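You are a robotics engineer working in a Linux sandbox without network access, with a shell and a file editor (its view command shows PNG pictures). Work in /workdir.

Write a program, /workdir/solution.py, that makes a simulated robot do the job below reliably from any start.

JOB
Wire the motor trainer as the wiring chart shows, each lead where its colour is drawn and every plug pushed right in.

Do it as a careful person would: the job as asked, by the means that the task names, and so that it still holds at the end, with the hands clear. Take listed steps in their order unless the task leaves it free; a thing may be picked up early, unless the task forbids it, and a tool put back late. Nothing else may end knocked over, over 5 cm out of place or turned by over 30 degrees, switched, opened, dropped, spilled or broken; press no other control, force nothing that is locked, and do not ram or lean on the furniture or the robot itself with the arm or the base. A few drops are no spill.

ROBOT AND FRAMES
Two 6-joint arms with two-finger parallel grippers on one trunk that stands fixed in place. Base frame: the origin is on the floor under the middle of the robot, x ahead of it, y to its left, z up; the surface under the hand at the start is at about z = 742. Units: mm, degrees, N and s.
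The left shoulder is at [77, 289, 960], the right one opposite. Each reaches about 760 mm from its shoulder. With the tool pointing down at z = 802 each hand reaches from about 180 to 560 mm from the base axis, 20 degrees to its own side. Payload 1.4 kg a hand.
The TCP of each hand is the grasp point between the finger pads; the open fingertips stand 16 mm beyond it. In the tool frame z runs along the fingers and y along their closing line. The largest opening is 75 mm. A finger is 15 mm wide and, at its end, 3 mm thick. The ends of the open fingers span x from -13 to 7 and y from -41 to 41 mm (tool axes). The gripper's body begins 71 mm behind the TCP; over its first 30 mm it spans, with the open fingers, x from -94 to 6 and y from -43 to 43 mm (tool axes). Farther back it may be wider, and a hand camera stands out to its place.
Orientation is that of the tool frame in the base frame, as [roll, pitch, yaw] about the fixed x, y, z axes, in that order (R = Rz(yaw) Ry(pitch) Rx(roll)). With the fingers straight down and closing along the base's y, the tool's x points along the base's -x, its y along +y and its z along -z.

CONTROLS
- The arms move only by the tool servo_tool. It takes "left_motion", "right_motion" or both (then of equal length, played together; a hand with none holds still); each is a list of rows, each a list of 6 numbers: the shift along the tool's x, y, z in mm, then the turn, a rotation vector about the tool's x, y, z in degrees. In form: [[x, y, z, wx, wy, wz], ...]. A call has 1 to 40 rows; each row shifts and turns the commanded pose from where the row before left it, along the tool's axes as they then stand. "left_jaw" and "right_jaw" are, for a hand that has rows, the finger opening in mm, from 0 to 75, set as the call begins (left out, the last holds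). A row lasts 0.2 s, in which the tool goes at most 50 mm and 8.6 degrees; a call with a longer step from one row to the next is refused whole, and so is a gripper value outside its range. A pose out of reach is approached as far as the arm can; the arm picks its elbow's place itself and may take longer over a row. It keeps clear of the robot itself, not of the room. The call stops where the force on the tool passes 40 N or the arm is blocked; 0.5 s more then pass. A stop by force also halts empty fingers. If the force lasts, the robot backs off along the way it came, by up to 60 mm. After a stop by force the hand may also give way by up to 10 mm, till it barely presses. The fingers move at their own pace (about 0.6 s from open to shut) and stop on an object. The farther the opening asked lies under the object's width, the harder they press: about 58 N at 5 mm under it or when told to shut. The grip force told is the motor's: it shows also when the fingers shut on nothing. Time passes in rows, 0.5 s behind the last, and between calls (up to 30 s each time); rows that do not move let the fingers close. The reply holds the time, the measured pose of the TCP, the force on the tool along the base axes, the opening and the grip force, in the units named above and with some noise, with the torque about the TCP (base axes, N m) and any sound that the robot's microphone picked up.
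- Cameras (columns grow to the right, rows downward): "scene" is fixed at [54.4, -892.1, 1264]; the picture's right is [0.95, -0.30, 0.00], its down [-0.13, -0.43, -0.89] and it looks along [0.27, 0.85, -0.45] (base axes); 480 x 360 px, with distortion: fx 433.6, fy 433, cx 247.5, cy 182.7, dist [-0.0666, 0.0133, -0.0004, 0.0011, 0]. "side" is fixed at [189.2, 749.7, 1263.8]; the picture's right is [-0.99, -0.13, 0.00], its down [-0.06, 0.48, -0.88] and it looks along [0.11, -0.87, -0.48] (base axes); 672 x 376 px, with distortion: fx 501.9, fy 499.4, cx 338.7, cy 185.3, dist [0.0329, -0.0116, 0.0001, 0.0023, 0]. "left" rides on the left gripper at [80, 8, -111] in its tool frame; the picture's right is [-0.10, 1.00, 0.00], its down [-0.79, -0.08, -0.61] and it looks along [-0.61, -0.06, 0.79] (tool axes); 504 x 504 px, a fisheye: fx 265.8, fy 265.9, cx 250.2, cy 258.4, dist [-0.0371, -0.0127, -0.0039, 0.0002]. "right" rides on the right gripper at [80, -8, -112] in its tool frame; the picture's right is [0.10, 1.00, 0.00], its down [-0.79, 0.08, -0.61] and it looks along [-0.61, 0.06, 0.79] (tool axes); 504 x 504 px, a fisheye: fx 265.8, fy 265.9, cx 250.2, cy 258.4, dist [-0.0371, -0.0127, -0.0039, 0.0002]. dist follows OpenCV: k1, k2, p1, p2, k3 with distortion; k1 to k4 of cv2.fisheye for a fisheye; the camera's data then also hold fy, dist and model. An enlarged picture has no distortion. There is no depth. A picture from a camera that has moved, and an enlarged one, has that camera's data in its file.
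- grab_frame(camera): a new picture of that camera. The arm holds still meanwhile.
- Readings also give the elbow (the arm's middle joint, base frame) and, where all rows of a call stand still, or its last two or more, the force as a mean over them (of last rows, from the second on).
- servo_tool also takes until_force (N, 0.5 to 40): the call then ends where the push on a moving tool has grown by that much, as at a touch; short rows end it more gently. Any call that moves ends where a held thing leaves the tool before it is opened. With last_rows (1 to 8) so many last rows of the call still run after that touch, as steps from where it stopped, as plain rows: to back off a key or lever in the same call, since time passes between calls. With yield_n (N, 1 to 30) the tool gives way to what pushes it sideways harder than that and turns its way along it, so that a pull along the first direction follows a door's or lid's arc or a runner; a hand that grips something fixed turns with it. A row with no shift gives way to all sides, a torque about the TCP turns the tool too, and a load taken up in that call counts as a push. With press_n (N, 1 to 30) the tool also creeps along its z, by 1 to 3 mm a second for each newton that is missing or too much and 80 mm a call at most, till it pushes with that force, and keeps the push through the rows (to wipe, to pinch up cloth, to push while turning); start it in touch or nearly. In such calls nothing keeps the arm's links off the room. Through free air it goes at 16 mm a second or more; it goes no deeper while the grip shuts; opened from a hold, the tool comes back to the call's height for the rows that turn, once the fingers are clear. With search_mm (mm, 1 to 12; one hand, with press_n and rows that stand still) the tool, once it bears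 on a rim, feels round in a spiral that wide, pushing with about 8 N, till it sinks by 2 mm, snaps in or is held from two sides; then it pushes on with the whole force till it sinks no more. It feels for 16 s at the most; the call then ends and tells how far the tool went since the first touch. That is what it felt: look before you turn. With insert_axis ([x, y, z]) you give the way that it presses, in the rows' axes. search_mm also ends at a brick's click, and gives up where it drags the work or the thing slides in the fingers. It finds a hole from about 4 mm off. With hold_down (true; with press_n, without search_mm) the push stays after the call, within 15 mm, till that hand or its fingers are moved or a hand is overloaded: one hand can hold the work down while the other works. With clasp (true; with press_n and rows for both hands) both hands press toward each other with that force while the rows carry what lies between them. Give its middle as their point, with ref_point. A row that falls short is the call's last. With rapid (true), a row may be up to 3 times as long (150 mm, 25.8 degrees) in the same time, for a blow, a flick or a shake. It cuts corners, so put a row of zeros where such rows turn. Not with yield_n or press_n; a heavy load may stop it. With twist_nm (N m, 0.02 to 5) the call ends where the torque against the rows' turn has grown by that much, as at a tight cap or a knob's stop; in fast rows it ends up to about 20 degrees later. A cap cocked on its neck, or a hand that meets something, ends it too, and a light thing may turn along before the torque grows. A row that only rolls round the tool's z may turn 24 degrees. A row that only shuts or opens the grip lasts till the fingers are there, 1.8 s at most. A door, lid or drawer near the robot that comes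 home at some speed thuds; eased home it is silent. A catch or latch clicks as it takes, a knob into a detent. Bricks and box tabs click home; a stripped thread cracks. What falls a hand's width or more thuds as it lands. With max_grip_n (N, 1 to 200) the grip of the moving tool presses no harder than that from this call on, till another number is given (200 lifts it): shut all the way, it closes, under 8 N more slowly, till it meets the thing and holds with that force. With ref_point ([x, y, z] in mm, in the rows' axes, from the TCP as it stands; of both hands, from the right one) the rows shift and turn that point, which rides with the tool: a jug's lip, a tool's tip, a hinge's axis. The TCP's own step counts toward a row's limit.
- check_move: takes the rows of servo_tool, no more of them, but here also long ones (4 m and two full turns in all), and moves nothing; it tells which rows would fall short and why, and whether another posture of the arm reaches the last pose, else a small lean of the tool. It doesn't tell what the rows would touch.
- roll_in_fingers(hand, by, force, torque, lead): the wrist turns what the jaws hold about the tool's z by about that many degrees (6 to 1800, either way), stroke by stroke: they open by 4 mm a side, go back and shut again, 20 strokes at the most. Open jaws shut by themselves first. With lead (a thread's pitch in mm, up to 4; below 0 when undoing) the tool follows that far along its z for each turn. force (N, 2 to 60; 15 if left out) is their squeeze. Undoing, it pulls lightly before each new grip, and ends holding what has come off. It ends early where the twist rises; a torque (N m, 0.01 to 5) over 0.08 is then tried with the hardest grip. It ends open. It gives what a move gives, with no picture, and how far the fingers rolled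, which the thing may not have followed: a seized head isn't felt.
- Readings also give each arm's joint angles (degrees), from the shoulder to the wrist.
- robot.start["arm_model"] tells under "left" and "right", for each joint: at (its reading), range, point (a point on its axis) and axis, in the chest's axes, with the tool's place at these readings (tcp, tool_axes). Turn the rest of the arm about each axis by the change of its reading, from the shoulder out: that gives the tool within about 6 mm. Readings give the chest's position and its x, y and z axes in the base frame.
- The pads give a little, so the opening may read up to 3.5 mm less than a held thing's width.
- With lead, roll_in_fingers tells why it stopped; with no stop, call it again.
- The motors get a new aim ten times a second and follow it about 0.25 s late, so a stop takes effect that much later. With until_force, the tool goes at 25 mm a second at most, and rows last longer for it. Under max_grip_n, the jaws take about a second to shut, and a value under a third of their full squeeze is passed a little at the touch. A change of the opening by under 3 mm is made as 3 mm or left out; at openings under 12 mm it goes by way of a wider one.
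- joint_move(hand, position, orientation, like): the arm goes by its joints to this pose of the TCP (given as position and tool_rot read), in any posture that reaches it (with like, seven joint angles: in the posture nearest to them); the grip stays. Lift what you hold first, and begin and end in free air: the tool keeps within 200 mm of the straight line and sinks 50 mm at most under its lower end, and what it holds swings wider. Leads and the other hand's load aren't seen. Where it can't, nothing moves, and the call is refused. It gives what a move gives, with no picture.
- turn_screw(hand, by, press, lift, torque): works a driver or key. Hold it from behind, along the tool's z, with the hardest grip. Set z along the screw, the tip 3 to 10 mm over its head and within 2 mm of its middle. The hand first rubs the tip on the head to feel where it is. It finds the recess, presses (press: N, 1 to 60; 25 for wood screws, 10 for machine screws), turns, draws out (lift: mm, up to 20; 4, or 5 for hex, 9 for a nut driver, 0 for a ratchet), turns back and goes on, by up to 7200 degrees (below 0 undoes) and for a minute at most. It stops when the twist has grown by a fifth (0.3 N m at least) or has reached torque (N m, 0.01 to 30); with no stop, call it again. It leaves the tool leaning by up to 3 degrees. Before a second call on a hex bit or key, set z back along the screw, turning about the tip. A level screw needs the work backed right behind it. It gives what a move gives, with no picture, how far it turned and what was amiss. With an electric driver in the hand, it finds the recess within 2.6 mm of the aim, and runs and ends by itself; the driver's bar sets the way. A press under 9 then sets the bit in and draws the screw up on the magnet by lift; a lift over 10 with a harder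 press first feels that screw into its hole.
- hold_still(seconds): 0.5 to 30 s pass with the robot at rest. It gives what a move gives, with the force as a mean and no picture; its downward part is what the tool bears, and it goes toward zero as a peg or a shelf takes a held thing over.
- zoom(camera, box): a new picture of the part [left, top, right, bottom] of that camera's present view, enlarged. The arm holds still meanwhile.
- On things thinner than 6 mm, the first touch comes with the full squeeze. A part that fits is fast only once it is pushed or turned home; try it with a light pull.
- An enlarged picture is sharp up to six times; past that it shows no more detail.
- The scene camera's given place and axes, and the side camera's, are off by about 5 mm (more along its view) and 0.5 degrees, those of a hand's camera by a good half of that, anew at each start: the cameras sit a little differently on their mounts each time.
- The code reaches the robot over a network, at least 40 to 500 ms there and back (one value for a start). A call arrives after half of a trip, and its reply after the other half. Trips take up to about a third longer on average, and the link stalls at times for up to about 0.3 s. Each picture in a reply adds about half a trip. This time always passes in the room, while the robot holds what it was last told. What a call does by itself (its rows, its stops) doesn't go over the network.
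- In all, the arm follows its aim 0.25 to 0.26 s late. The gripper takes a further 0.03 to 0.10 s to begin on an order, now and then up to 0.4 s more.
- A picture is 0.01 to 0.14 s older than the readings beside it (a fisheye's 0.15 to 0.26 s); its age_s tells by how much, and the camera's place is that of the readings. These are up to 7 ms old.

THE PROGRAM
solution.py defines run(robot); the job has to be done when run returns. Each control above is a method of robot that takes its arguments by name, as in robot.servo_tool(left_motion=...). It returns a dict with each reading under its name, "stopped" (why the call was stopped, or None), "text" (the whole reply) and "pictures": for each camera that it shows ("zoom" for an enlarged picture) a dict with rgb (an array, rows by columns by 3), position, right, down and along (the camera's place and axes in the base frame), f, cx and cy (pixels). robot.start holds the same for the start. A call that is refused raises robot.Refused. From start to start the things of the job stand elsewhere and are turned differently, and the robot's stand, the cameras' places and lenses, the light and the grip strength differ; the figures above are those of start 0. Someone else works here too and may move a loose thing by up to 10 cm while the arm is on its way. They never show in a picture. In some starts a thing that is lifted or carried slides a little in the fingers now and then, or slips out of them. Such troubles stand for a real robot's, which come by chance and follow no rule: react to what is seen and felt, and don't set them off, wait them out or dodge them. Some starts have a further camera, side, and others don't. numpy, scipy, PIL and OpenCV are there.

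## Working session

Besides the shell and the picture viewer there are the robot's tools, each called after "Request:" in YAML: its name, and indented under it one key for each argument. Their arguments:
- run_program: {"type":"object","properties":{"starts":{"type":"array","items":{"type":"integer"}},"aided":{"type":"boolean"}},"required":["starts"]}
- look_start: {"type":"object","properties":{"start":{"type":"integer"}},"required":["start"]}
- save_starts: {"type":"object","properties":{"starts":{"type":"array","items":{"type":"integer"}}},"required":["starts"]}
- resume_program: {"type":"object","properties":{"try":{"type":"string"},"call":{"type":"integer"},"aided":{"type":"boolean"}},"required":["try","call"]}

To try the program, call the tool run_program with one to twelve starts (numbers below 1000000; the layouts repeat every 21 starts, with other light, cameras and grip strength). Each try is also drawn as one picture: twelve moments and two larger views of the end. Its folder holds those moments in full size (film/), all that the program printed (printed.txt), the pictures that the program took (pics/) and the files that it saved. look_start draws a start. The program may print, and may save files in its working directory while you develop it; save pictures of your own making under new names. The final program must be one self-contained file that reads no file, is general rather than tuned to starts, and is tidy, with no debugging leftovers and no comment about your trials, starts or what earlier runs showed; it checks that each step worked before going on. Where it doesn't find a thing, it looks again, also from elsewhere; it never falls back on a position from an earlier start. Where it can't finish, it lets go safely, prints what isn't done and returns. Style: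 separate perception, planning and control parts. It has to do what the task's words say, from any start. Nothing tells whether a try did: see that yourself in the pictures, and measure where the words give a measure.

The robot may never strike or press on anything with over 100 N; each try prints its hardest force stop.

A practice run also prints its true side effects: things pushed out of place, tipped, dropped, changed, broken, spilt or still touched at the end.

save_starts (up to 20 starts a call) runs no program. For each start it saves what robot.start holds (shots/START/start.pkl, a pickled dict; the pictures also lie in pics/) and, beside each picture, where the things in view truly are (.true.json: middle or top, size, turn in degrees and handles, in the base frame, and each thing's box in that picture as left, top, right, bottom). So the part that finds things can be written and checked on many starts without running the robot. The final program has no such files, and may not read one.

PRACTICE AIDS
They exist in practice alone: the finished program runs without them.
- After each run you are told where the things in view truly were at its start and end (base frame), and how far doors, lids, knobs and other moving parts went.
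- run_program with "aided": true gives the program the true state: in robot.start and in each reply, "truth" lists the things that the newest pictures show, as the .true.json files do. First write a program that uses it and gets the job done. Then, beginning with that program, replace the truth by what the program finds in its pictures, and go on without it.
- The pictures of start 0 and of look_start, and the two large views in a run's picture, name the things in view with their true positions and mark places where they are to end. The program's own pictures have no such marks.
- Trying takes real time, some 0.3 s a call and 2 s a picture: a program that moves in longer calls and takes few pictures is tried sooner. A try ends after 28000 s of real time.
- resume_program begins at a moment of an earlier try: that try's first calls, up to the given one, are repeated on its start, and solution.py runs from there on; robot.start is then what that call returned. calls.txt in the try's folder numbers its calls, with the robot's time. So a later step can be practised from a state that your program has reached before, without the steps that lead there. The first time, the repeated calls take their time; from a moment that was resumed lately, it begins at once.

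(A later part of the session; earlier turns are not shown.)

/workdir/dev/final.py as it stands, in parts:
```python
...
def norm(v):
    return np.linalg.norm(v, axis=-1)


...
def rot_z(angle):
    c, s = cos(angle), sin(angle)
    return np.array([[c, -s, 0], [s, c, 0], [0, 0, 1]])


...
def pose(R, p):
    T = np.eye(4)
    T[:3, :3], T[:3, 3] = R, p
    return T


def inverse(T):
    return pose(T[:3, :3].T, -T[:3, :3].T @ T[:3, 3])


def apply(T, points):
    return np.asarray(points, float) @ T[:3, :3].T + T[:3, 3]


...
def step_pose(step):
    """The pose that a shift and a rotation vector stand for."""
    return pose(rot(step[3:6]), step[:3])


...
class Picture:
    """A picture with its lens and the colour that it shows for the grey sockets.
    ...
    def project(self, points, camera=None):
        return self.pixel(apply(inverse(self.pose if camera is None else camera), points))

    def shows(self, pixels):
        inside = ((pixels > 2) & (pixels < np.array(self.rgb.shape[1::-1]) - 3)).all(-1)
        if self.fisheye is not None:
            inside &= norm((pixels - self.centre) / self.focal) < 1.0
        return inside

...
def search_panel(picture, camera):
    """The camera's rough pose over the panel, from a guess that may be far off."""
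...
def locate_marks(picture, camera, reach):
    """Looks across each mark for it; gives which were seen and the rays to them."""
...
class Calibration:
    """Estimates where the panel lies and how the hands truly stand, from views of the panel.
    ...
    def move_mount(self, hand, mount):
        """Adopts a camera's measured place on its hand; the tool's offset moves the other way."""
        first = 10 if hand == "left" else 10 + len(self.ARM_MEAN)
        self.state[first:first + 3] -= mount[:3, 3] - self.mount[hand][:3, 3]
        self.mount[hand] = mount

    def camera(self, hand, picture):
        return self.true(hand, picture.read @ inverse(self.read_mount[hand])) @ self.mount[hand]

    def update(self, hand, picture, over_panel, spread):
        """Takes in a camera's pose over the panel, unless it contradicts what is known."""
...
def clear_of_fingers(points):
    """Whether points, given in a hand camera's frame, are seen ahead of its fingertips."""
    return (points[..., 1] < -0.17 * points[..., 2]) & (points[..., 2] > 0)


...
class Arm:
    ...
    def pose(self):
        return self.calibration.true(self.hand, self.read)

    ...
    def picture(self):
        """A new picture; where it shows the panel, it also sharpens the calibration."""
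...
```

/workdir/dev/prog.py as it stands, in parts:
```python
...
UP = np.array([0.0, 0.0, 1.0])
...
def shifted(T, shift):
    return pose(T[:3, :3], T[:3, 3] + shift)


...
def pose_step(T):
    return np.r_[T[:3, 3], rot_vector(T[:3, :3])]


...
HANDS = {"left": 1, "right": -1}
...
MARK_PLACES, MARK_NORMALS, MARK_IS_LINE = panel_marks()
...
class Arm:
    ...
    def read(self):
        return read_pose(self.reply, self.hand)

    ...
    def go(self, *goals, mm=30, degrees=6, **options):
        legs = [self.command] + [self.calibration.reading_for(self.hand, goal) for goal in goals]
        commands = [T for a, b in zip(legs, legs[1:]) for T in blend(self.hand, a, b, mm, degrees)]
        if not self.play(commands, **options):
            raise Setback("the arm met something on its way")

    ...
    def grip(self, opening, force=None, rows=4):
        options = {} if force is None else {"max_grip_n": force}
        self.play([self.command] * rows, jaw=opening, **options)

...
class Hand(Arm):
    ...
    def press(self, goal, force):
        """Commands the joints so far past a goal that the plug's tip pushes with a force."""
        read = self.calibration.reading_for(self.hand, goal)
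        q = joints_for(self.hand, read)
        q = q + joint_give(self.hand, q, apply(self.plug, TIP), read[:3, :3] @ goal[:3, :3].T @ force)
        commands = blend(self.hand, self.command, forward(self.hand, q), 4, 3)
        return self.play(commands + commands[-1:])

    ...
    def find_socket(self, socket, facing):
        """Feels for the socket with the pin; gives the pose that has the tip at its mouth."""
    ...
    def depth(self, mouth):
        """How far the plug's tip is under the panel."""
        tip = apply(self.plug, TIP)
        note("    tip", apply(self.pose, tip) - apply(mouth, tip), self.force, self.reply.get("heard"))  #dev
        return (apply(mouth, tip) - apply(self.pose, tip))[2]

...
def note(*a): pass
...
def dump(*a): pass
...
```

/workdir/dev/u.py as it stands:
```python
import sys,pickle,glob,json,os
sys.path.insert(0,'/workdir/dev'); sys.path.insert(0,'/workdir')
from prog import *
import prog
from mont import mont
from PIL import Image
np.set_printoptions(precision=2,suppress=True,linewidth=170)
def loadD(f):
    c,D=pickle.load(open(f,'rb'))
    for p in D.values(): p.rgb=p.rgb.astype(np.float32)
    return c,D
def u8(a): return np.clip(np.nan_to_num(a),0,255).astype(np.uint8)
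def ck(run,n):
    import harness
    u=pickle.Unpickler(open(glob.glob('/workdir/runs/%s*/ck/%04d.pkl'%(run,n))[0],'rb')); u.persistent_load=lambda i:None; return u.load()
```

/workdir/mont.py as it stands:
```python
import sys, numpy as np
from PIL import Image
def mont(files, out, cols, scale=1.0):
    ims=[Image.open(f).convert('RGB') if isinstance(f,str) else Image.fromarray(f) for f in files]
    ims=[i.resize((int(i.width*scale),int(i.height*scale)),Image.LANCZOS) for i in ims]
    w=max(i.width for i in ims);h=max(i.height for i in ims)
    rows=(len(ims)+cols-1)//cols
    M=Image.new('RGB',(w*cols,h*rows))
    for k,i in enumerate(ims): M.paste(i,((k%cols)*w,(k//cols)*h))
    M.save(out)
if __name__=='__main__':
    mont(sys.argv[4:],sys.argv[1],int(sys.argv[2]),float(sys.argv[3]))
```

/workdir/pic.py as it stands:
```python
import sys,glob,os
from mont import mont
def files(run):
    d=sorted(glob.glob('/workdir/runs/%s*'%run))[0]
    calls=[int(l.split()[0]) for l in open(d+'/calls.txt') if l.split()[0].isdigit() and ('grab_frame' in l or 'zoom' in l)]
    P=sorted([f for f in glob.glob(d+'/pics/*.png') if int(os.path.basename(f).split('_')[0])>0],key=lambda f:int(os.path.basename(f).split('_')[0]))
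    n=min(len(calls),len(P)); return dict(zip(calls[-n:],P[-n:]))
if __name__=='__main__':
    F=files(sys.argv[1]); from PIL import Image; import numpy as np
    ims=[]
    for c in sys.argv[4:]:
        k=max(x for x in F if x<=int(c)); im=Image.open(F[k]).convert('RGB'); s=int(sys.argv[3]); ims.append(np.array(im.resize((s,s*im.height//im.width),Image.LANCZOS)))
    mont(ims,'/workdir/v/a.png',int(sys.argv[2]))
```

```bash
cd /workdir; cat runs/024_start31/pics/005_left.json; echo; head -c 1500 runs/024_start31/calls.txt; echo; cat runs/024_start31/printed.txt | tail -5; ls shots | head -30; grep -E "track|chi" runs/024_start31/log.txt | head -40
```

```text
{"position": [222.0, 128.5, 1046.2], "right": [0.4952, 0.867, 0.0562], "down": [0.295, -0.2286, 0.9278], "along": [0.8172, -0.4427, -0.369], "f": 265.8, "cx": 250.2, "cy": 258.4, "fy": 265.9, "dist": [-0.0371, -0.0127, -0.0039, 0.0002], "model": "fisheye", "age_s": 0.221}
1 2.2 s servo_tool
2 5.2 s servo_tool
3 8.3 s servo_tool
4 8.4 s grab_frame
5 10.9 s servo_tool
6 10.9 s grab_frame
7 14.0 s servo_tool
8 14.0 s grab_frame
9 16.8 s servo_tool
10 16.8 s grab_frame
11 22.0 s servo_tool
12 22.1 s grab_frame
13 24.6 s servo_tool
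14 24.6 s grab_frame
15 29.0 s servo_tool
16 32.2 s servo_tool
17 32.2 s grab_frame
18 35.0 s servo_tool
19 35.0 s grab_frame
20 38.0 s servo_tool
21 38.1 s grab_frame
22 40.5 s servo_tool
23 40.6 s grab_frame
24 45.9 s servo_tool
25 46.0 s grab_frame
26 50.2 s servo_tool
27 52.8 s servo_tool
28 52.9 s grab_frame
29 54.6 s zoom
30 55.1 s zoom
31 61.9 s servo_tool
32 62.0 s grab_frame
33 62.1 s zoom
34 68.2 s servo_tool
35 68.3 s grab_frame
36 69.9 s zoom
37 70.2 s zoom
38 76.7 s servo_tool
39 76.8 s grab_frame
40 76.9 s zoom
41 83.2 s servo_tool
42 83.2 s grab_frame
43 84.9 s zoom
44 85.3 s zoom
45 91.8 s servo_tool
46 91.9 s grab_frame
47 92.0 s zoom
48 98.3 s servo_tool
49 98.3 s grab_frame
50 100.3 s zoom
51 100.7 s zoom
52 107.2 s servo_tool
53 107.2 s grab_frame
54 107.3 s zoom
55 113.6 s servo_tool
56 113.7 s grab_frame
57 115.4 s zoom
58 115.8 s zoom
59 122.3 s servo_tool
60 122.3 s grab_frame
61 122.5 s zoom
62 128.7 s servo_tool
63 128.8 s grab_frame
64 130.4 s zoom
65 130.8 s zoom
66 137.3 s servo_tool
67 137.3 s grab_frame
68 137.4 s zoom
69 143.7 s servo_tool
70 143.8 s grab_frame
71 145.2 s zoom
72 145.5 s zoom
73 151.1 s servo_tool
74 151.2 s grab_frame
75 151.3 s zoom
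76 156.7 s servo_tool
77 156.8 s grab_
ERR
0
1
10
11
12
13
14
15
16
17
18
19
2
3
4
5
6
7
8
9
   4   track 132 102 0.17
   4   track 606 565 0.09
   4      chi 2.68 [335.4  24.1   2.1]
   6   track 232 193 0.16
   6      chi 30.42 [291.2   3.7  -5.9]
   8   track 168 95 0.25
   8   track 605 509 0.15
   8      chi 55.23 [283.4 -12.1 -11. ]
  10   track 173 150 0.11
  10      chi 6.9 [291.7 -11.2  -8.8]
  12   track 192 161 0.1
  12      chi 35.48 [298.3   2.1  -5.8]
  17   track 539 455 0.14
  17      chi 23.27 [325.1  20.8  -0.8]
  19   track 578 493 0.13
  19      chi 5.05 [330.6  23.7   0.4]
  21   track 524 418 0.15
  21      chi 1.85 [331.1  23.9   0.4]
  23   track 443 337 0.18
  23      chi 8.92 [331.2  25.4   0.4]
  25   track 597 516 0.13
  25      chi 4.53 [332.1  26.1   0.7]
  28   track 159 127 0.11
  28      chi 14.51 [336.   23.2   0.1]
  35   track 145 126 0.09
  35      chi 7.83 [336.7  23.2   0. ]
  42   track 154 127 0.11
  42      chi 1.08 [336.7  23.    0. ]
  49   track 147 123 0.1
  49      chi 4.13 [336.9  22.8   0. ]
  56   track 150 122 0.12
  56      chi 30.08 [337.7  21.8   0. ]
  63   track 146 124 0.09
  63      chi 7.21 [337.8  21.6   0. ]
  70   track 202 171 0.12
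  70      chi 5.29 [338.2  21.3  -0. ]
  77   track 210 184 0.11
  77      chi 8.38 [338.4  21.   -0. ]
  84   track 206 177 0.1
  84      chi 15.14 [338.6  21.2  -0. ]
```

```bash
cd /workdir; cat > dev/replay.py <<'EOF'
from u import *
import pic
def wides(run):
    F=pic.files(run); out=[]
    for n,f in sorted(F.items()):
        h=os.path.basename(f).split('_')[1][:-4]
        if h in('left','right'): out.append((n,h,f))
    return out
def load(f):
    d=json.load(open(f[:-4]+'.json')); d['rgb']=np.array(Image.open(f).convert('RGB')); return d
def fresh(run):
    d=sorted(glob.glob('/workdir/runs/%s*'%run))[0]; n=min(int(os.path.basename(x)[:4]) for x in glob.glob(d+'/ck/*.pkl'))
    old=ck(run,n).calibration; c=Calibration.__new__(Calibration); c.read_mount=old.read_mount; c.mount=dict(old.read_mount)
    c.state=np.r_[c.ARM_MEAN,c.ARM_MEAN,420.0,0,0]; c.covariance=np.diag(np.r_[c.ARM_SPREAD,c.ARM_SPREAD,200,200,20]**2)
    for h in HANDS: c.move_mount(h,old.mount[h])
    return c
EOF
cat > dev/t23.py <<'EOF'
from replay import *
import time
def track2(picture,camera):
    for reach in (6,4,2.5,1.5,1.2):
        seen,rays=locate_marks(picture,camera,reach)
        if seen.sum()<60: return None
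        places,normals,rays=MARK_PLACES[seen],MARK_NORMALS[seen],rays[seen]
        weight=np.minimum(norm(picture.project(places+normals,camera)-picture.project(places,camera)),3.3)
        def misses(x):
            moved=camera@step_pose(x); d=rays@moved[:3,:3].T; hits=moved[:3,3]-d*(moved[2,3]/d[:,2:])
            return np.r_[((hits-places)*normals).sum(1)*weight,x*0.01]
        fit=least_squares(misses,np.zeros(6),loss='cauchy',f_scale=0.25*reach); camera=camera@step_pose(fit.x)
    close=np.zeros(len(seen),bool); close[seen]=np.abs(fit.fun[:-6])<0.3*np.maximum(weight,1)
    px=picture.project(MARK_PLACES,camera); local=apply(inverse(camera),MARK_PLACES)
    sc=norm(picture.project(MARK_PLACES+MARK_NORMALS,camera)-px)
    vis=picture.shows(px)&clear_of_fingers(local)
    socks=close[:240].reshape(12,20).sum(1)
    return dict(cam=camera,spread=np.linalg.inv(fit.jac.T@fit.jac)*.25,seen=seen.sum(),close=close.sum(),vis=vis.sum(),cv=(close&vis).sum(),vis2=(vis&(sc>0.5)).sum(),cv2=(close&vis&(sc>.5)).sum(),socks=(socks>=10).sum(),vs=(vis[:240].reshape(12,20).sum(1)>=15).sum())
run=sys.argv[1]; c=fresh(run); R=[]
for n,h,f in wides(run)[:int(sys.argv[2])]:
    p=Picture(load(f)); g=inverse(c.panel)@c.camera(h,p)
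    a=track2(p,g); b=track2(p,search_panel(p,g))
    # perturbed guesses for false locks
    rng=np.random.default_rng(n); best=max([x for x in(a,b) if x],key=lambda x:x['close'],default=None)
    ok=best and best['close']>110 and best['cv']>0.5*best['vis'] and c.update(h,p,best['cam'],best['spread'])
    fl=[]
    if ok:
        for k in range(4):
            d=pose(rot_z(rng.normal()*8),[*rng.normal(size=2)*35,0]); t=track2(p,d@best['cam'])
            if t and norm(t['cam'][:3,3]-best['cam'][:3,3])>8: fl.append(t)
    R.append((n,h,a,b,bool(ok),fl))
pickle.dump(R,open('/workdir/dev/st_%s.pkl'%run,'wb'))
EOF
cd dev; export OMP_NUM_THREADS=1 OPENBLAS_NUM_THREADS=1; (time (python3 t23.py 023 140 & python3 t23.py 024_start21 130; wait; python3 t23.py 024_start31 70 & python3 t23.py 024_start26 120; wait)) 2>&1 | tail -5
```

```text
real	3m24.480s
user	5m19.210s
sys	0m6.395s
```

```bash
cd /workdir/dev; cat > t24.py <<'EOF'
from u import *
T=[];F=[]
for f in sorted(glob.glob('st_*.pkl')):
    R=pickle.load(open(f,'rb')); no=[]
    for n,h,a,b,ok,fl in R:
        best=max([x for x in(a,b) if x],key=lambda x:x['close'],default=None)
        if ok: T.append((f[3:-4],n,best))
        else: no.append((n,)+((best['close'],best['cv'],best['vis'],best['socks']) if best else ()))
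        F+=fl
        for x in (a,b):
            if ok and x and norm(x['cam'][:3,3]-best['cam'][:3,3])>8: F.append(x)
    print(f,len(R),'not ok',len(no),no[:22])
def tab(L):
    A=np.array([[x['close'],x['cv']/max(x['vis'],1),x['cv2']/max(x['vis2'],1),x['close']/x['seen'],x['socks'],x['socks']/max(x['vs'],1)] for x in L]); return A
A=tab([t[2] for t in T]); B=tab([x for x in F if x['close']>=90])
for nm,M in(('true',A),('false',B)): print(nm,len(M)); print(np.percentile(M,[0,2,10,50,90,98,100],axis=0))
print([(t[0][-2:],t[1],t[2]['close'],t[2]['vis'],t[2]['socks']) for t,a in zip(T,A) if a[1]<0.6])
EOF
python3 t24.py
```

```text
st_023.pkl 140 not ok 21 [(31, np.int64(48), np.int64(0), np.int64(0), np.int64(0)), (72, np.int64(248), np.int64(0), np.int64(0), np.int64(7)), (86, np.int64(176), np.int64(0), np.int64(0), np.int64(4)), (89, np.int64(54), np.int64(0), np.int64(0), np.int64(0)), (132, np.int64(59), np.int64(0), np.int64(0), np.int64(0)), (174, np.int64(42), np.int64(3), np.int64(34), np.int64(0)), (180, np.int64(36), np.int64(0), np.int64(0), np.int64(0)), (197,), (214,), (231, np.int64(48), np.int64(0), np.int64(0), np.int64(0)), (248, np.int64(57), np.int64(0), np.int64(0), np.int64(0)), (289,), (318,), (362,), (404, np.int64(64), np.int64(0), np.int64(0), np.int64(1)), (418, np.int64(162), np.int64(0), np.int64(0), np.int64(3)), (423,), (543, np.int64(71), np.int64(0), np.int64(0), np.int64(0)), (666, np.int64(77), np.int64(9), np.int64(10), np.int64(0)), (792, np.int64(61), np.int64(0), np.int64(0), np.int64(0)), (845,)]
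st_024_start21.pkl 130 not ok 72 [(32,), (124,), (224,), (267,), (310, np.int64(42), np.int64(0), np.int64(0), np.int64(0)), (352, np.int64(118), np.int64(0), np.int64(0), np.int64(2)), (366, np.int64(178), np.int64(0), np.int64(0), np.int64(4)), (371, np.int64(69), np.int64(0), np.int64(0), np.int64(0)), (403, np.int64(419), np.int64(347), np.int64(497), np.int64(10)), (406, np.int64(345), np.int64(286), np.int64(423), np.int64(9)), (410, np.int64(40), np.int64(0), np.int64(0), np.int64(0)), (413, np.int64(455), np.int64(417), np.int64(571), np.int64(10)), (416, np.int64(70), np.int64(53), np.int64(220), np.int64(0)), (419, np.int64(448), np.int64(411), np.int64(568), np.int64(10)), (422, np.int64(35), np.int64(25), np.int64(292), np.int64(0)), (425, np.int64(388), np.int64(288), np.int64(421), np.int64(12)), (430,), (433, np.int64(401), np.int64(298), np.int64(429), np.int64(10)), (438, np.int64(26), np.int64(11), np.int64(115), np.int64(0)), (441, np.int64(399), np.int64(298), np.int64(425), np.int64(11)), (447, np.int64(393), np.int64(301), np.int64(449), np.int64(10)), (453, np.int64(388), np.int64(301), np.int64(458), np.int64(10))]
st_024_start26.pkl 120 not ok 17 [(32,), (63, np.int64(28), np.int64(0), np.int64(0), np.int64(0)), (163, np.int64(79), np.int64(0), np.int64(0), np.int64(0)), (171, np.int64(42), np.int64(0), np.int64(0), np.int64(0)), (204, np.int64(82), np.int64(0), np.int64(0), np.int64(1)), (309, np.int64(72), np.int64(0), np.int64(0), np.int64(0)), (317, np.int64(84), np.int64(0), np.int64(0), np.int64(0)), (325, np.int64(34), np.int64(0), np.int64(0), np.int64(0)), (380,), (424,), (522, np.int64(103), np.int64(13), np.int64(13), np.int64(2)), (575, np.int64(91), np.int64(53), np.int64(76), np.int64(2)), (620, np.int64(82), np.int64(19), np.int64(26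), np.int64(0)), (682,), (704,), (747,), (773, np.int64(96), np.int64(85), np.int64(126), np.int64(0))]
st_024_start31.pkl 70 not ok 17 [(32,), (39,), (46,), (53,), (60,), (67,), (74,), (81,), (88,), (95,), (102,), (109,), (116,), (153, np.int64(78), np.int64(0), np.int64(0), np.int64(3)), (219,), (280,), (306,)]
true 333
[[121.     0.52   0.6    0.7    0.     0.  ]
 [167.56   0.62   0.67   0.77   2.     0.69]
 [264.2    0.68   0.7    0.81   6.     0.89]
 [371.     0.83   0.84   0.88   9.     1.33]
 [488.8    0.94   0.95   0.93  12.     3.5 ]
 [557.     1.     1.     0.97  12.     7.36]
 [569.     1.     1.     1.    12.     9.  ]]
false 110
[[ 90.     0.07   0.07   0.48   0.     0.  ]
 [ 92.18   0.12   0.12   0.54   0.     0.  ]
 [ 96.     0.16   0.17   0.62   0.     0.  ]
 [122.     0.26   0.27   0.77   0.     0.  ]
 [188.1    0.37   0.37   0.85   2.     0.2 ]
 [220.74   0.44   0.44   0.9    2.     0.49]
 [227.     0.62   0.62   0.96   3.     2.  ]]
[('26', 4, np.int64(299), np.int64(575), np.int64(8)), ('26', 17, np.int64(382), np.int64(654), np.int64(10)), ('26', 775, np.int64(228), np.int64(79), np.int64(8)), ('31', 23, np.int64(339), np.int64(630), np.int64(8))]
```

```bash
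cd /workdir; for r in 024_start26 024_start31 024_start54 024_start21 023; do echo "## $r"; d=$(ls -d runs/$r* | head -1); echo picks $(grep -c " down " $d/log.txt); grep -nE "left the|HEARD|isn't between" $d/log.txt | cut -d: -f2- | sed 's/  */ /g' | cut -c1-130 | head -12; done; grep -l "left the" runs/0*/log.txt
```

```text
## 024_start26
picks 25
 475 SETBACK the plug isn't between the fingers
 587 STOP right stopped in row 7 (right hand): the held thing left the tool; the commanded pose is now the measured one [ 2.7 0.4 
 591 SETBACK the plug isn't between the fingers
 612 SETBACK the plug isn't between the fingers
 695 SETBACK the plug isn't between the fingers
 764 SETBACK the plug isn't between the fingers
1234 HEARD pop
1256 STOP left stopped in row 7 (left hand): the held thing left the tool; the commanded pose is now the measured one [-0.7 0.1 1.
1259 SETBACK the plug isn't between the fingers
1284 STOP left stopped in row 5 (left hand): the held thing left the tool; the commanded pose is now the measured one [-1.4 0.2 -0
1288 SETBACK the plug isn't between the fingers
## 024_start31
picks 6
 295 STOP right stopped in row 5 (right hand): the held thing left the tool; the commanded pose is now the measured one [ 0. 1.2 -
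 298 SETBACK the plug isn't between the fingers
 360 STOP right stopped in row 5 (right hand): the held thing left the tool; the commanded pose is now the measured one [1. 1.6 3.
## 024_start54
picks 1
 39 SETBACK the plug isn't between the fingers
 41 HEARD thud
 41 STOP left stopped in row 7 (left hand): the held thing left the tool; the commanded pose is now the measured one [ 0.6 -0.1 -0
 raise Setback("the plug isn't between the fingers")
prog.Setback: the plug isn't between the fingers
## 024_start21
picks 16
## 023
picks 22
runs/024_start26/log.txt
runs/024_start31/log.txt
runs/024_start54/log.txt
```

```bash
cd /workdir; ./lg 024_start26 560 590 | grep -vE "desc|ends| held|scan|pitches"; echo; ./lg 024_start31 280 298 | grep -vE "desc|ends| held|scan|pitches"; echo;  ./lg 024_start31 345 362 | grep -vE "desc|ends| held|scan|pitches"
```

```text
 560 tip [-1.1 0.4 -5. ] [4.2 1.8 2.2] None
 561 tip [-1.8 0.5 -11.9] [1. -0.6 9.9] None
 562 tip [-2.4 -0.1 -16.7] [-1.1 -0.4 15.9] snap
 563 tip [-3.4 -0.6 -17.5] [-0.9 -0.2 21.3] None
 570 rise 10 blue 0.64 0.93 0.96
 570 SEATED blue 10 snap True rise 0.64 True
 570 == plug blue t=924 {0: 'red', 4: 'red', 1: 'black', 2: 'yellow', 8: 'yellow', 9: 'green', 10: 'blue'}
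 573 plugs blue [(([513., -238., 758.]), -27, 19, 0.91)]
 573 grasp [513. -238.3 758. ] skew 0 swing -29.22 cost 0.0
 576 hover [4.2 -0. 1.4 0.2 -2.9 -0. ] 0.92 0.9
 580 down [0.5 -0.1 -1.5] [-1.7 -0.3 1.3]
 581 shut [-0.3 -0.1 -2.7] 11.5 6.0
 583 == picked blue t=944 {0: 'red', 4: 'red', 1: 'black', 2: 'yellow', 8: 'yellow', 9: 'green', 10: 'blue'}
 585 loose 11.5 5.9
 586 push 1.2 lag -8.8 [-9. 1.5 -2. 0.1 -2.2 0.4] [-3.2 0.1 0.5]
 587 push 0.0 lag -1.4 [-1.9 -0.1 -0.1 -0.1 1.1 0. ] [2.7 0.4 -0.6]
 588 push 0.0 lag -0.05 [0.5 -0.1 0.8 -0.1 0.5 0.1] [1.2 0.4 -0.9]
 589 push 0.0 lag -2.36 [-2.9 0.1 0.7 -0.2 0.1 0.4] [1. -0.7 0.3]

 281 hover [0.9 1.5 -1.5 -1.6 -3.1 0. ] 0.91 0.97
 285 down [1. 0.3 2.3] [-4.3 -5.2 12.2]
 286 shut [2. 1.1 2.1] 11.5 6.4
 288 == picked green t=527 {9: 'green'}
 290 loose 11.5 6.7
 291 push 1.2 lag 6.6 [6.4 -0.2 -0.5 -0.1 0.8 0.2] [-0.3 -3.5 0.1]
 292 push 2.39 lag 5.5 [5.4 0.1 -1.1 -0.1 0.7 0.2] [2. -2.2 0.8]
 293 push 3.38 lag 1.93 [2. -0.1 -2.1 -0.1 0. 0.2] [-2.5 -4.2 0.4]
 294 push 3.73 lag -6.59 [-6.8 -5.2 -1.4 0.7 -1. -0.3] [1.3 -1.6 0.6]
 295 push 2.54 lag -12.87 [-13.4 -4.3 1.6 0.2 -1. -1.1] [0. 1.2 -0.7]
 296 push 0.22 lag -0.27 [0.2 0.6 0.8 -0.2 0.3 0.1] [0.7 -0.3 -0.9]
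 298 SETBACK the plug isn't between the fingers
Traceback (most recent call last):
 File "/workdir/dev/harness.py", line 45, in go
 else: prog.run(R)
 ~~~~~~~~^^^
 File "/workdir/dev/prog.py", line 1780, in run
 job.wire()
 ~~~~~~~~^^
 File "/workdir/dev/prog.py", line 1767, in wire
 for socket, rise in self.review().items():
 ~~~~~~~~~~~^^
 File "/workdir/dev/prog.py", line 1745, in review
 wide = hand.look(target, facing=outward(name, target) + turn * HANDS[name], steepness=42, distance=260)
 File "/workdir/dev/prog.py", line 1361, in look
 self.travel(T, min(CROSSING_HEIGHT, T[2, 3] + 30), jaw=75)
 ~~~~~~~~~~~^^^^^^^^^^^^^^^^^^^^^^^^^^^^^^^^^^^^^^^^^^^^^^^
 File "/workdir/dev/prog.py", line 1349, in travel
 raise Setback("there is no free way")
prog.Setback: there is no free way

 348 rise 3 green 3.41 0.9 0.93
 348 SEATED green 3 snap False rise 3.41 True
 356 tip [-1.2 -3. -14.5] [-0.4 -0.9 16.5] None
 357 tip [-1.5 -3.6 -15.8] [-0.5 0.6 21.6] None
 358 tip [-2.6 -5.2 -17.7] [-1.4 -0.4 25.3] None
 359 tip [-3.4 -6.8 -21.3] [-1. 0.6 27.3] None
 360 tip [-13.3 -1.1 -25.3] [1. 1.6 3.2] None
Traceback (most recent call last):
 File "/workdir/dev/harness.py", line 45, in go
 else: prog.run(R)
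 ~~~~~~~~^^^
 File "/workdir/dev/prog.py", line 1780, in run
 job.wire()
 ~~~~~~~~^^
 File "/workdir/dev/prog.py", line 1767, in wire
 for socket, rise in self.review().items():
 ~~~~~~~~~~~^^
 File "/workdir/dev/prog.py", line 1745, in review
 wide = hand.look(target, facing=outward(name, target) + turn * HANDS[name], steepness=42, distance=260)
 File "/workdir/dev/prog.py", line 1361, in look
 self.travel(T, min(CROSSING_HEIGHT, T[2, 3] + 30), jaw=75)
 ~~~~~~~~~~~^^^^^^^^^^^^^^^^^^^^^^^^^^^^^^^^^^^^^^^^^^^^^^^
 File "/workdir/dev/prog.py", line 1349, in travel
 raise Setback("there is no free way")
prog.Setback: there is no free way
```

```bash
cd /workdir; cat > sm <<'EOF'
#!/usr/bin/env python3
# sm RUN [maxevents]: digest of each start of a run
import sys,glob,re,os
M=int(sys.argv[2]) if len(sys.argv)>2 else 12
for d in sorted(glob.glob('/workdir/runs/%s*'%sys.argv[1]),key=lambda d:int(d.split('start')[1])):
    if not os.path.exists(d+'/log.txt'): continue
    out=[];ev=0;n=0
    for l in open(d+'/log.txt'):
        w=l.split()
        if not w: continue
        s=None
        if w[0].isdigit() and len(w)>1:
            k=w[1]
            if k=='==' and w[2]=='plug': s='|%s@%s'%(w[3][:3],w[0])
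            elif k=='SEATED': s='S%s%s%s'%(w[3],'' if w[5]=='True' else '!','' if w[7]!='None' and float(w[7])<1.5 else '(%s)'%w[7])
            elif k=='holds': s='h%d%s'%(round(float(w[2])),'?' if float(w[-1])<0.8 else '')
            elif k=='MISSED': s='M'
            elif k in('TURN','TOW','REPIVOT','UNPLUG'): s=k
            elif k=='MOVED': s='MOVED%s'%re.sub(r'\s+',' ',l.split('MOVED')[1].strip())
            elif k=='STOP': s='<%s stop %s>'%(w[0],re.sub(r'.*?hand\): ','',l.strip())[:22])
            elif k in('SETBACK','HEARD','REVIEW','END','GIVEUP'):
                t=re.sub(r'\s+',' ',l.strip())[:90]; s='<%s>'%t.replace('SETBACK ','!! '); ev+=k=='SETBACK'
                if k=='END' and ev>M: out.append('... '+s)
        elif 'Error' in l or l.startswith('prog.'): out.append('<<%s>>'%l.strip()[:100])
        if s and ev<=M: out.append(s)
    print('##',os.path.basename(d),' '.join(out))
EOF
chmod +x sm; ./sm 023 ; ./sm 024_start21 3; ./sm 024_start26 6
```

```text
## 023_start0 |red@25 h18 S0 |red@67 |red@84 h19 S4 |bla@127 h17 S1 |bla@169 <175 !! the plug isn't where it was seen> |bla@175 |bla@192 |bla@209 |bla@226 |yel@243 h23 S2 |yel@284 <308 !! the plug doesn't swing in the fingers> |yel@313 h17 S8 |gre@356 h16 S9 |gre@399 |gre@416 h14 M M M M h13 M M M M <533 !! the pin doesn't find its socket> |gre@538 h10 M M M M h9? h10 M M M M <656 !! the pin doesn't find its socket> |gre@661 h10? h10 M M M M h14? h9 M M M M <782 !! the pin doesn't find its socket> |gre@787 h13 M S3 |blu@840 h14? h14 M M M M h14 M M M M <958 !! the pin doesn't find its socket> |blu@963 h11 M M M M h11 S10 |blu@1053 h23 M M M S5 |ora@1129 h13 M M M M h13 S11 |ora@1219 <1225 !! the plug isn't where it was seen> |ora@1225 h11? h6 h6? S7 <1274 END real 3737 cpu 91>
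## 024_start21 |red@25 h17? h21? h20? S0 |red@76 h13 S4 |bla@118 h16? h16? S1 |bla@166 h7 h7? h7? S6 |yel@218 h16 S2 |yel@262 h16 S8 |gre@304 h11 S9 |gre@347 TURN |gre@364 h-8? h-10? h-8? <396 !! the plug can't be made out in the fingers> <400 stop the force on the tool > |gre@401 TURN <411 !! the plug isn't where it was seen> |gre@411 <417 !! the plug isn't where it was seen> |gre@417 ... <992 END real 2842 cpu 192>
## 024_start26 |red@25 h12 <52 !! the socket is out of reach> |red@57 h18 h18? h18? S0 |red@108 h34 h35 <149 stop the arm was blocked; t> S4! |bla@156 <164 !! the plug isn't where it was seen> |bla@164 h17 <192 !! the socket is out of reach> |bla@197 h19 h19 <241 stop the arm was blocked; t> S1(1.93) <259 stop the arm was blocked; t> S1! |bla@266 h-6? h15? <297 !! the socket is out of reach> |bla@302 <310 !! the plug isn't where it was seen> |bla@310 <318 !! the plug isn't where it was seen> |yel@318 h16 M <368 stop the force on the tool > S2! |yel@375 h16 S8 |gre@417 h7 S9 |gre@462 TURN ... <1870 END real 4651 cpu 292>
```

```bash
cd /workdir; ./lg 024_start21 347 402 | grep -vE "desc|ends| held|scan|pitches" | cut -c1-150; python3 pic.py 024_start21 4 380 349 352 366 371 385 389 393 403
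```

```text
 347 rise 9 green -0.98 0.9 0.93
 347 SEATED green 9 snap True rise -0.98 True
 347 == plug green t=620 {0: 'red', 4: 'red', 1: 'black', 6: 'black', 2: 'yellow', 8: 'yellow', 9: 'green'}
 350 plugs green [(([246., -250., 751.]), -157, 10, 0.91)]
 350 TURN 0 68.48 23.4 to [371.6 -297.5 759.7] -109.11
 353 hover [-1.8 -0.7 0.1 -0.6 -4.1 0. ] 0.91 1.0
 357 down [-0.6 -0.5 -0.6] [-1.3 -1. 4.4]
 358 shut [-1.5 -1.6 0.4] 11.2 58.2
 364 == plug green t=657 {0: 'red', 4: 'red', 1: 'black', 6: 'black', 2: 'yellow', 8: 'yellow', 9: 'green'}
 366 plugs green []
 369 plugs green [(([383., -271., 757.]), 50, 19, 0.56)]
 369 grasp [382.6 -271.4 756.9] skew 0 swing -28.61 cost 0.0
 372 hover [-1.8 0.6 -0.2 -0. -2.8 0. ] 0.34 1.0
 376 down [0.7 0.9 -1.2] [-1.8 -0.4 2.8]
 377 shut [0.2 1.2 -2.2] 11.5 7.4
 379 == picked green t=687 {0: 'red', 4: 'red', 1: 'black', 6: 'black', 2: 'yellow', 8: 'yellow', 9: 'green'}
 381 loose 11.5 7.4
 382 push 1.2 lag -2.94 [-2.2 1.2 2.5 -0.4 -0.9 -0.1] [0.4 -0.2 -0.4]
 383 push 0.67 lag -3.4 [-3.1 -0.5 1.3 -0.1 -0.3 -0.2] [1. 0.7 -0.9]
 384 push 0.06 lag 0.35 [-0.4 -0.5 -1.3 0.2 0.7 0.2] [-1.3 -0.1 1.1]
 385 push 0.12 lag -0.35 [-1.1 -1.1 -0.9 -0.1 0.6 -0.2] [0.8 -1.1 -0.3]
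 390 holds -7.67 for 12.55 facing 149.17 [1.4 -0.8 -6.5] sure 0.39
 393 holds -9.65 for 12.55 facing 29.17 [0.4 -1.3 -4.6] sure 0.38
 396 holds -7.86 for 12.55 facing -0.81 [0.3 -0.8 -5.1] sure 0.28
 396 SETBACK the plug can't be made out in the fingers
 400 STOP right stopped in row 2 (right hand): the force on the tool passed its limit at 40 N (the readings are from after the stop); the commanded po
 401 == plug green t=730 {0: 'red', 4: 'red', 1: 'black', 6: 'black', 2: 'yellow', 8: 'yellow', 9: 'green'}
```

View /workdir/v/a.png

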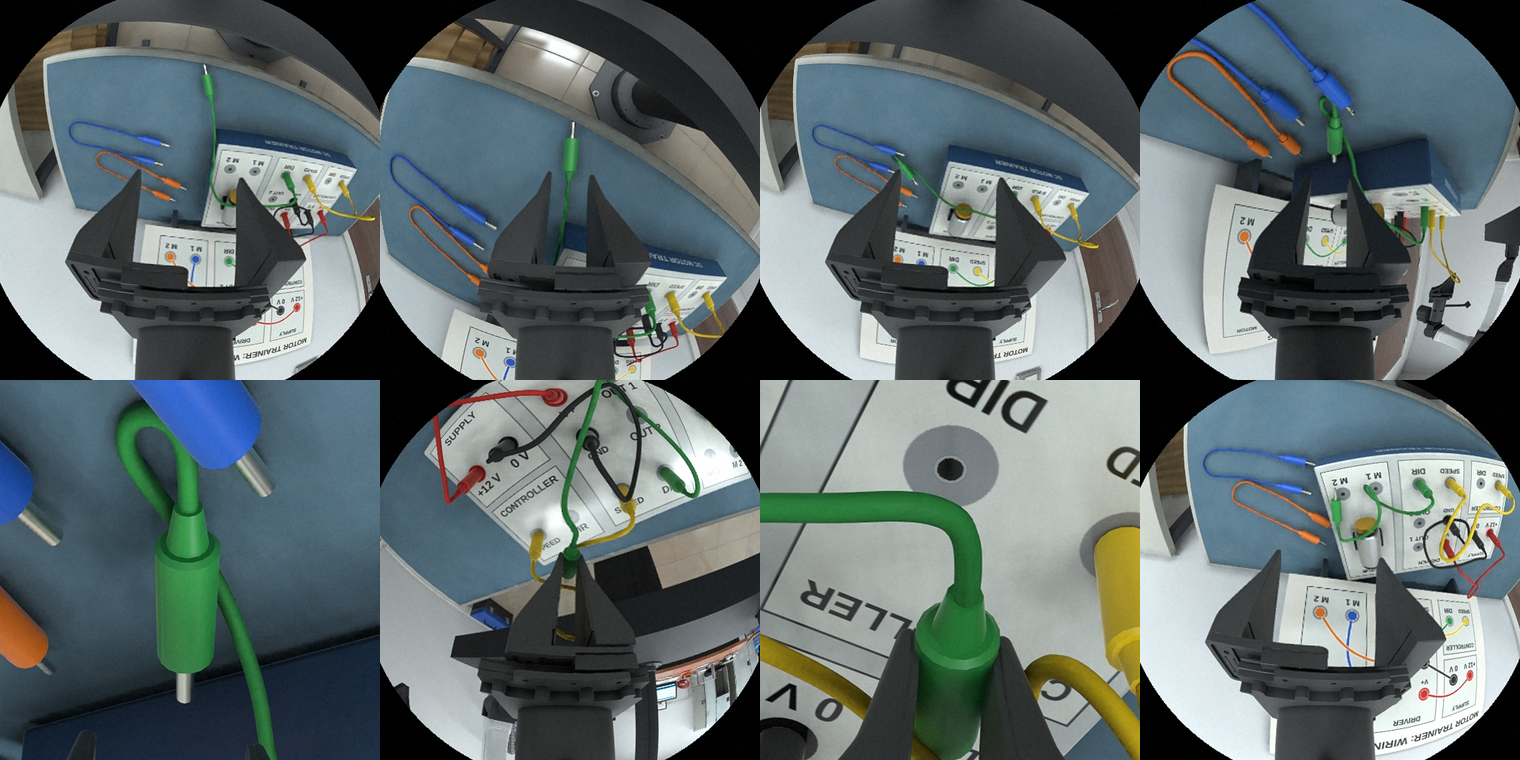

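```bash
cd /workdir; f() { ./lg 024_start26 $1 $2 | grep -E "tip \[|STOP|rise|holds|line|push" | grep -v ends | cut -c1-110; echo; }; f 120 156; f 225 266; f 345 375; grep -E "^ *(14[0-9]|24[01]) " runs/024_start26/calls.txt | head -3
```

```text
 124 push 1.2 lag 9.92 [9.6 2.6 -0.8 -0.3 1.5 0.5] [-2.9 -0.3 1. ]
 125 push 2.99 lag -5.45 [-5.3 0.3 -0.6 0. -1.6 -0.3] [-2.5 0.1 0.7]
 126 push 2.01 lag -2.56 [-1.9 0.3 1.8 0.1 -0.2 -0.3] [0.3 -1.2 -0.7]
 127 push 1.54 lag 3.61 [4.9 0.4 0.1 0.1 1.1 0.2] [-1.1 -2.3 -0.3]
 128 push 2.19 lag 2.72 [4. 0.2 0.5 0.1 1. 0.1] [-1.6 -0.9 0.4]
 129 push 2.68 lag -1.35 [-0.9 0.7 1.1 -0. 0.4 -0.5] [-1.2 -1.3 1. ]
 134 holds 34.09 for 42.16 facing 19.1 [-6.9 -0.2 -5.5] sure 0.97
 137 holds 35.01 for 34.09 facing 9.1 [-6.8 -0.2 -5.7] sure 0.99
 139 line 0 [-0.1 0.6 0.7 0.1 0. -0.1]
 145 tip [-2.1 0.3 -5.6] [1.6 -0.5 5.2] None
 146 tip [-3.4 0.6 -12.5] [-0.7 -0.3 11.3] None
 147 tip [-5.3 1.1 -16. ] [-2.3 1.2 17. ] None
 148 tip [-7.4 2.3 -19.2] [-3.6 1.5 21.1] None
 149 STOP left stopped in row 8 (left hand): the arm was blocked; the commanded pose is now the measured one [
 149 tip [-2.1 0.9 -16.1] [-0.4 0.2 2.3] snap
 156 rise 4 red -0.31 0.91 0.93
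 156 SEATED red 4 snap False rise -0.31 True

 225 holds 19.45 for 24.92 facing 22.88 [-4.6 -0.1 -7. ] sure 1.0
 228 holds 19.24 for 19.45 facing 2.89 [-4.6 -0.1 -7. ] sure 0.86
 230 line 0 [-0.3 -1. -1.9 0.2 -0.2 0. ]
 236 tip [-1.7 -0.3 -4.2] [2.6 -1.1 7.3] None
 237 tip [-2.5 -0.4 -10.3] [-2.4 0.7 12.3] None
 238 tip [-3.3 -0.5 -12.6] [-0.2 -1. 19.4] None
 239 tip [-6.2 0.2 -16. ] [-1.4 0.2 23.7] None
 240 tip [-8.1 1. -21.5] [-2.3 0.2 25.9] snap
 241 STOP left stopped in row 6 (left hand): the arm was blocked; the commanded pose is now the measured one [
 241 tip [-2.3 -1. -14.1] [2.7 -2.4 3.6] None
 248 rise 1 black 1.93 0.72 1.0
 248 SEATED black 1 snap True rise 1.93 True
 256 tip [-4.8 0.7 -18.9] [-1.4 0.7 18. ] None
 257 tip [-7.9 1.5 -22.1] [0.5 -0.5 24.2] None
 258 tip [-10. 2.8 -27.4] [1.4 -0.5 27.3] None
 259 STOP left stopped in row 5 (left hand): the arm was blocked; the commanded pose is now the measured one [
 259 tip [-0.5 1.2 -14.8] [-1.1 -0.4 3. ] None
 266 rise 1 black -0.01 0.46 1.0
 266 SEATED black 1 snap False rise -0.01 True

 345 holds 16.05 for 19.01 facing -99.67 [-5.9 0. -12.6] sure 1.0
 347 line 0 [1.5 -1.3 -0.6 -0. -0.2 -0. ]
 353 tip [0.8 -1.6 1.4] [2.6 -2. 5. ] None
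 358 line 0 [0. -1.7 0.3 0.1 -0. 0. ]
 364 tip [-1. 0.5 -3.4] [2.3 -2.1 3.4] None
 365 tip [-1.7 1. -10.1] [2.7 -1.8 8.9] None
 366 tip [-3.3 1.2 -12.4] [-0.6 0.5 14.2] None
 367 tip [-4.3 1.2 -14.3] [1.6 -1.1 20.4] None
 368 STOP left stopped in row 3 (left hand): the force on the tool passed its limit at 40 N (the readings are 
 368 tip [0. 0.1 -14.6] [0.7 -0.5 0.8] snap
 375 rise 2 yellow -1.3 0.85 0.95
 375 SEATED yellow 2 snap False rise -1.3 True

140 247.0 s servo_tool
141 248.0 s servo_tool
142 249.1 s servo_tool
```

```bash
cd /workdir; cat > solution.py <<'EOF'
import sys; sys.path.insert(0,'/workdir/dev')
import harness, prog
from prog import *
def then(job,R):
    h=job.hands['left']; note=prog.note
    for f in (4,4,200,8,4,200):
        h.grip(0,f,rows=5); note('grip',f,h.gap,h.squeeze)
    mouth=h.find_socket(4,9.1)
    def st(tag):
        note(tag,pose_step(inverse(h.read)@h.command),norm(h.read[:3,3]-h.command[:3,3]),h.reply['stopped']); h.depth(mouth)
    for f in (16,20):
        h.press(shifted(mouth,-16*UP),-f*UP); st(f)
    for p in (24,30,30):
        ax=(h.read[:3,:3].T@-UP).tolist()
        h.reply=R.servo_tool(left_motion=[[0]*6]*5,press_n=p,insert_axis=ax); st(('press',p)); note(h.reply['text'][:900])
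    h.reply=R.servo_tool(left_motion=[[0]*6]*3); st('still'); note(h.reply['text'][:900])
def run(robot): harness.go(robot,resume='/workdir/runs/024_start26/ck/0137.pkl',then=then)
EOF
ls runs/024_start26/ck | head -12
```

```text
0025.pkl
0040.pkl
0057.pkl
0071.pkl
0089.pkl
0108.pkl
0121.pkl
0137.pkl
0156.pkl
0164.pkl
0179.pkl
0197.pkl
```

Request:
resume_program:
  try: "024_start26"
  call: 137

```text
start 26: the program ran to its end; ended at 288 s after 32 calls; force stops 0; side effects: mt red lead b is still touched; mt red lead is still touched; picture: runs/025_start26/film.png
truly, at the start (base frame, mm): red patch lead middle [413.0, 271.0, 745.0]; red plug middle [416.0, 174.0, 748.0], turned 15.0 degrees; red plug middle [456.0, 184.0, 748.0], turned 15.0 degrees; black patch lead middle [527.0, 280.0, 745.0]; black plug middle [507.0, 186.0, 748.0], turned 2.0 degrees; black plug middle [549.0, 186.0, 748.0], turned 176.0 degrees; yellow patch lead middle [699.0, 265.0, 745.0]; yellow plug middle [665.0, 174.0, 748.0], turned -6.0 degrees; yellow plug middle [706.0, 168.0, 748.0], turned -6.0 degrees; green patch lead middle [457.0, -347.0, 747.0]; green plug middle [422.0, -255.0, 748.0], turned -170.0 degrees; green plug middle [462.0, -252.0, 748.0], turned -173.0 degrees; blue patch lead middle [508.0, -361.0, 746.0]; blue plug middle [497.0, -266.0, 748.0], turned 177.0 degrees; blue plug middle [539.0, -269.0, 748.0], turned 173.0 degrees; orange patch lead middle [605.0, -366.0, 745.0]
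truly, at the end (base frame, mm): red patch lead middle [560.0, 13.0, 832.0]; red plug middle [531.0, 86.0, 803.0], turned 29.0 degrees; red plug middle [554.0, -8.0, 803.0], turned 62.0 degrees; black patch lead middle [527.0, 280.0, 745.0]; black plug middle [507.0, 186.0, 748.0], turned 0.0 degrees; black plug middle [549.0, 186.0, 748.0], turned 176.0 degrees; yellow patch lead middle [699.0, 265.0, 745.0]; yellow plug middle [665.0, 174.0, 748.0], turned -6.0 degrees; yellow plug middle [706.0, 168.0, 748.0], turned -6.0 degrees; green patch lead middle [457.0, -347.0, 747.0]; green plug middle [422.0, -255.0, 748.0], turned -170.0 degrees; green plug middle [462.0, -252.0, 748.0], turned -173.0 degrees; blue patch lead middle [508.0, -361.0, 746.0]; blue plug middle [497.0, -266.0, 748.0], turned 177.0 degrees; blue plug middle [539.0, -269.0, 748.0], turned 173.0 degrees; orange patch lead middle [605.0, -366.0, 745.0]
```

```bash
cd /workdir; ./lg 025 | grep -v desc | cut -c1-160; grep -A22 "('press', 30)" runs/025*/log.txt | tail -24 | cut -c1-250
```

```text
 138 grip 4 11.5 8.0
 139 grip 4 11.5 7.8
 140 grip 200 11.2 56.1
 141 grip 8 11.5 7.9
 142 grip 4 11.5 8.1
 143 grip 200 11.2 56.0
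 145 line 0 [0.6 0.5 0.2 -0.1 0.2 0. ]
 151 tip [-0.7 -1.1 -0.7] [0.2 -0.6 6. ] None
 152 MISSED [1.4 1.2 1.1]
 156 line 0 [0.2 -0.4 0.2 -0. 0. -0. ]
 162 tip [-2.3 -0.3 -5.3] [-2.9 2.9 3. ] None
 163 tip [-3.6 -0.6 -12.4] [-0.9 -0.2 10.9] None
 164 16 [90.3 37.2 42.5 -6.9 13.5 6. ] 106.49 None
 164 tip [-5.3 0. -15.6] [-1.2 -0.5 16.5] None
 165 20 [111.2 46.6 48.1 -8.7 17. 6.9] 129.83 None
 165 tip [-6.7 0.9 -17.5] [-1.7 0.1 18.5] None
 166 ('press', 24) [106.6 45.7 43.7 -8.7 17. 6.9] 123.93 None
 166 tip [-8.1 1.7 -23.8] [-0.2 -0.7 21.2] snap
 166 clock: 283.2
left_position: [549.6, -8.1, 819.2]
left_tool_rot: [179.5, 34.5, -173.4]
left_force: [-0.1, 0.4, 21.3]
left_mean force: [-0.2, -0.68, 21.2]
left_moment: [0.02, 0.02, -0.02]
left_finger_gap: 11.2
left_finger_force: 56.4
left_joint angles: [36.2, 62.0, 0.0, 50.0, 41.5, 113.0, 37.4]
left_elbow: [263.9, 151.2, 1083.9]
right_position: [257.8, -425.2, 1006.6]
right_tool_rot: [178.7, -2.9, -179.8]
right_force: [0.4, 0.1, 0.2]
right_mean force: [0.1, 0.05, -0.07]
right_moment: [0.01, 0.01, 0.0]
right_finger_gap: 75.0
right_finger_force: 0.1
right_joint angles: [-27.3, 3.0, 0.0, 96.0, 84.1, 90.2, -27.4]
right_elbow: [90.0, -316.0, 1223.8]
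left joints allow a turn about the tool's z of: [160.0, -80.0]
chest position: [-0.3, 0.1, 959.8]
chest axes: [[1.0, 0.0, 0.0004], [0.0, 1.0, 0.0], [-0.0004, 0.0, 1.0]]
heard: snap
 167 ('press', 30) [106.7 46.6 40.9 -8.9 18.1 7.1] 123.41 None
 167 tip [-7.2 1.1 -24.7] [-1.3 -0.4 24.7] None
 167 clock: 284.8
left_position: [549.5, -8.6, 818.4]
left_tool_rot: [179.8, 35.6, -173.3]
left_force: [-2.8, -0.4, 26.1]
left_mean force: [-1.29, -0.41, 24.72]
left_moment: [0.06, 0.08, 0.01]
left_finger_gap: 11.2
left_finger_force: 55.9
left_joint angles: [36.4, 60.9, 0.0, 52.8, 38.9, 113.5, 37.3]
left_elbow: [262.0, 150.9, 1089.1]
right_position: [257.8, -425.2, 1006.6]
right_tool_rot: [178.7, -2.9, -179.8]
right_force: [0.1, 1.2, -0.8]
right_mean force: [-0.25, -0.04, -0.03]
right_moment: [0.02, 0.02, 0.0]
right_finger_gap: 75.0
right_finger_force: 0.1
right_joint angles: [-27.3, 3.0, 0.0, 96.0, 84.1, 90.2, -27.4]
right_elbow: [90.0, -316.0, 1223.8]
left joints allow a turn about the tool's z of: [160.0, -80.0]
chest position: [-0.4, 0.1, 959.8]
chest axes: [[1.0, 0.0, 0.0006], [0.0, 1.0, 0.0], [-0.0006, 0.0, 1.0]]
 168 ('press', 30) [116.1 48.5 41.4 -8.8 20.1 7.5] 132.44 stopped in row 5 (left hand): the arm was blocked; the commanded pose is now the measured one
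 168 tip [-1.5 0.2 -16.4] [-2.5 0.1 27.2] None
 168 clock: 286.7
left_position: [553.5, -9.6, 826.8]
left_tool_rot: [-180.0, 37.6, -173.0]
left_force: [-1.1, 1.4, 4.1]
left_mean force: [-2.5, 0.1, 27.16]
left_moment: [0.02, 0.05, 0.04]
left_finger_gap: 11.2
left_finger_force: 55.9
left_joint angles: [36.6, 59.7, 0.0, 53.9, 37.2, 114.9, 37.0]
left_elbow: [259.0, 152.0, 1092.9]
right_position: [257.8, -425.2, 1006.7]
right_tool_rot: [178.7, -2.9, -179.8]
right_force: [-1.0, 0.1, -0.1]
right_mean force: [-0.01, 0.12, -0.22]
right_moment: [0.0, -0.01, -0.01]
right_finger_gap: 75.0
right_finger_force: 0.1
right_joint angles: [-27.3, 3.0, 0.0, 96.0, 84.1, 90.2, -27.4]
right_elbow: [90.0, -316.0, 1223.8]
left joints allow a turn about the tool's z of: [160.0, -80.0]
chest position: [-0.0, 0.1, 959.8]
chest axes: [[1.0, 0.0, 0.0001], [0.0, 1.0, 0.0], [-0.0001, 0.0, 1.0]]
stops so far: 1
stopped in row 5 (left hand): the arm was blocked; the comma
 169 still [116.2 48.7 41.6 -8.8 20.1 7.5] 132.66 None
 169 tip [-1.5 0. -16.2] [-1.2 0.5 3.1] None
 169 clock: 287.9
left_position: [553.5, -9.8, 827.0]
left_tool_rot: [-180.0, 37.6, -173.0]
left_force: [-1.9, -0.3, 2.9]
left_mean force: [-1.17, 0.49, 3.07]
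left_moment: [0.04, 0.02, 0.06]
left_finger_gap: 11.2
left_finger_force: 55.9
left_joint angles: [36.6, 59.7, 0.0, 53.9, 37.2, 114.9, 37.1]
left_elbow: [259.0, 152.0, 1092.9]
right_position: [257.8, -425.2, 1006.7]
right_tool_rot: [178.7, -2.9, -179.8]
right_force: [-0.8, 0.6, -0.3]
right_mean force: [-0.25, 0.03, -0.07]
right_moment: [0.02, 0.03, 0.01]
right_finger_gap: 75.0
right_finger_force: 0.1
right_joint angles: [-27.3, 3.0, 0.0, 96.0, 84.1, 90.2, -27.4]
right_elbow: [90.0, -316.0, 1223.8]
left joints allow a turn about the tool's z of: [160.0, -80.0]
chest position: [-0.0, 0.1, 959.8]
chest axes: [[1.0, 0.0, 0.0001], [0.0, 1.0, 0.0], [-0.0001, 0.0, 1.0]]
stops so far: 1
 169 END real 64 cpu 1
--
 168 ('press', 30) [116.1  48.5  41.4  -8.8  20.1   7.5] 132.44 stopped in row 5 (left hand): the arm was blocked; the commanded pose is now the measured one
 168     tip [ -1.5   0.2 -16.4] [-2.5  0.1 27.2] None
 168 clock: 286.7
left_position: [553.5, -9.6, 826.8]
left_tool_rot: [-180.0, 37.6, -173.0]
left_force: [-1.1, 1.4, 4.1]
left_mean force: [-2.5, 0.1, 27.16]
left_moment: [0.02, 0.05, 0.04]
left_finger_gap: 11.2
left_finger_force: 55.9
left_joint angles: [36.6, 59.7, 0.0, 53.9, 37.2, 114.9, 37.0]
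left_elbow: [259.0, 152.0, 1092.9]
right_position: [257.8, -425.2, 1006.7]
right_tool_rot: [178.7, -2.9, -179.8]
right_force: [-1.0, 0.1, -0.1]
right_mean force: [-0.01, 0.12, -0.22]
right_moment: [0.0, -0.01, -0.01]
right_finger_gap: 75.0
right_finger_force: 0.1
right_joint angles: [-27.3, 3.0, 0.0, 96.0, 84.1, 90.2, -27.4]
right_elbow: [90.0, -316.0, 1223.8]
left joints allow a turn about the tool's z of: [160.0, -80.0]
chest position: [-0.0, 0.1, 959.8]
```

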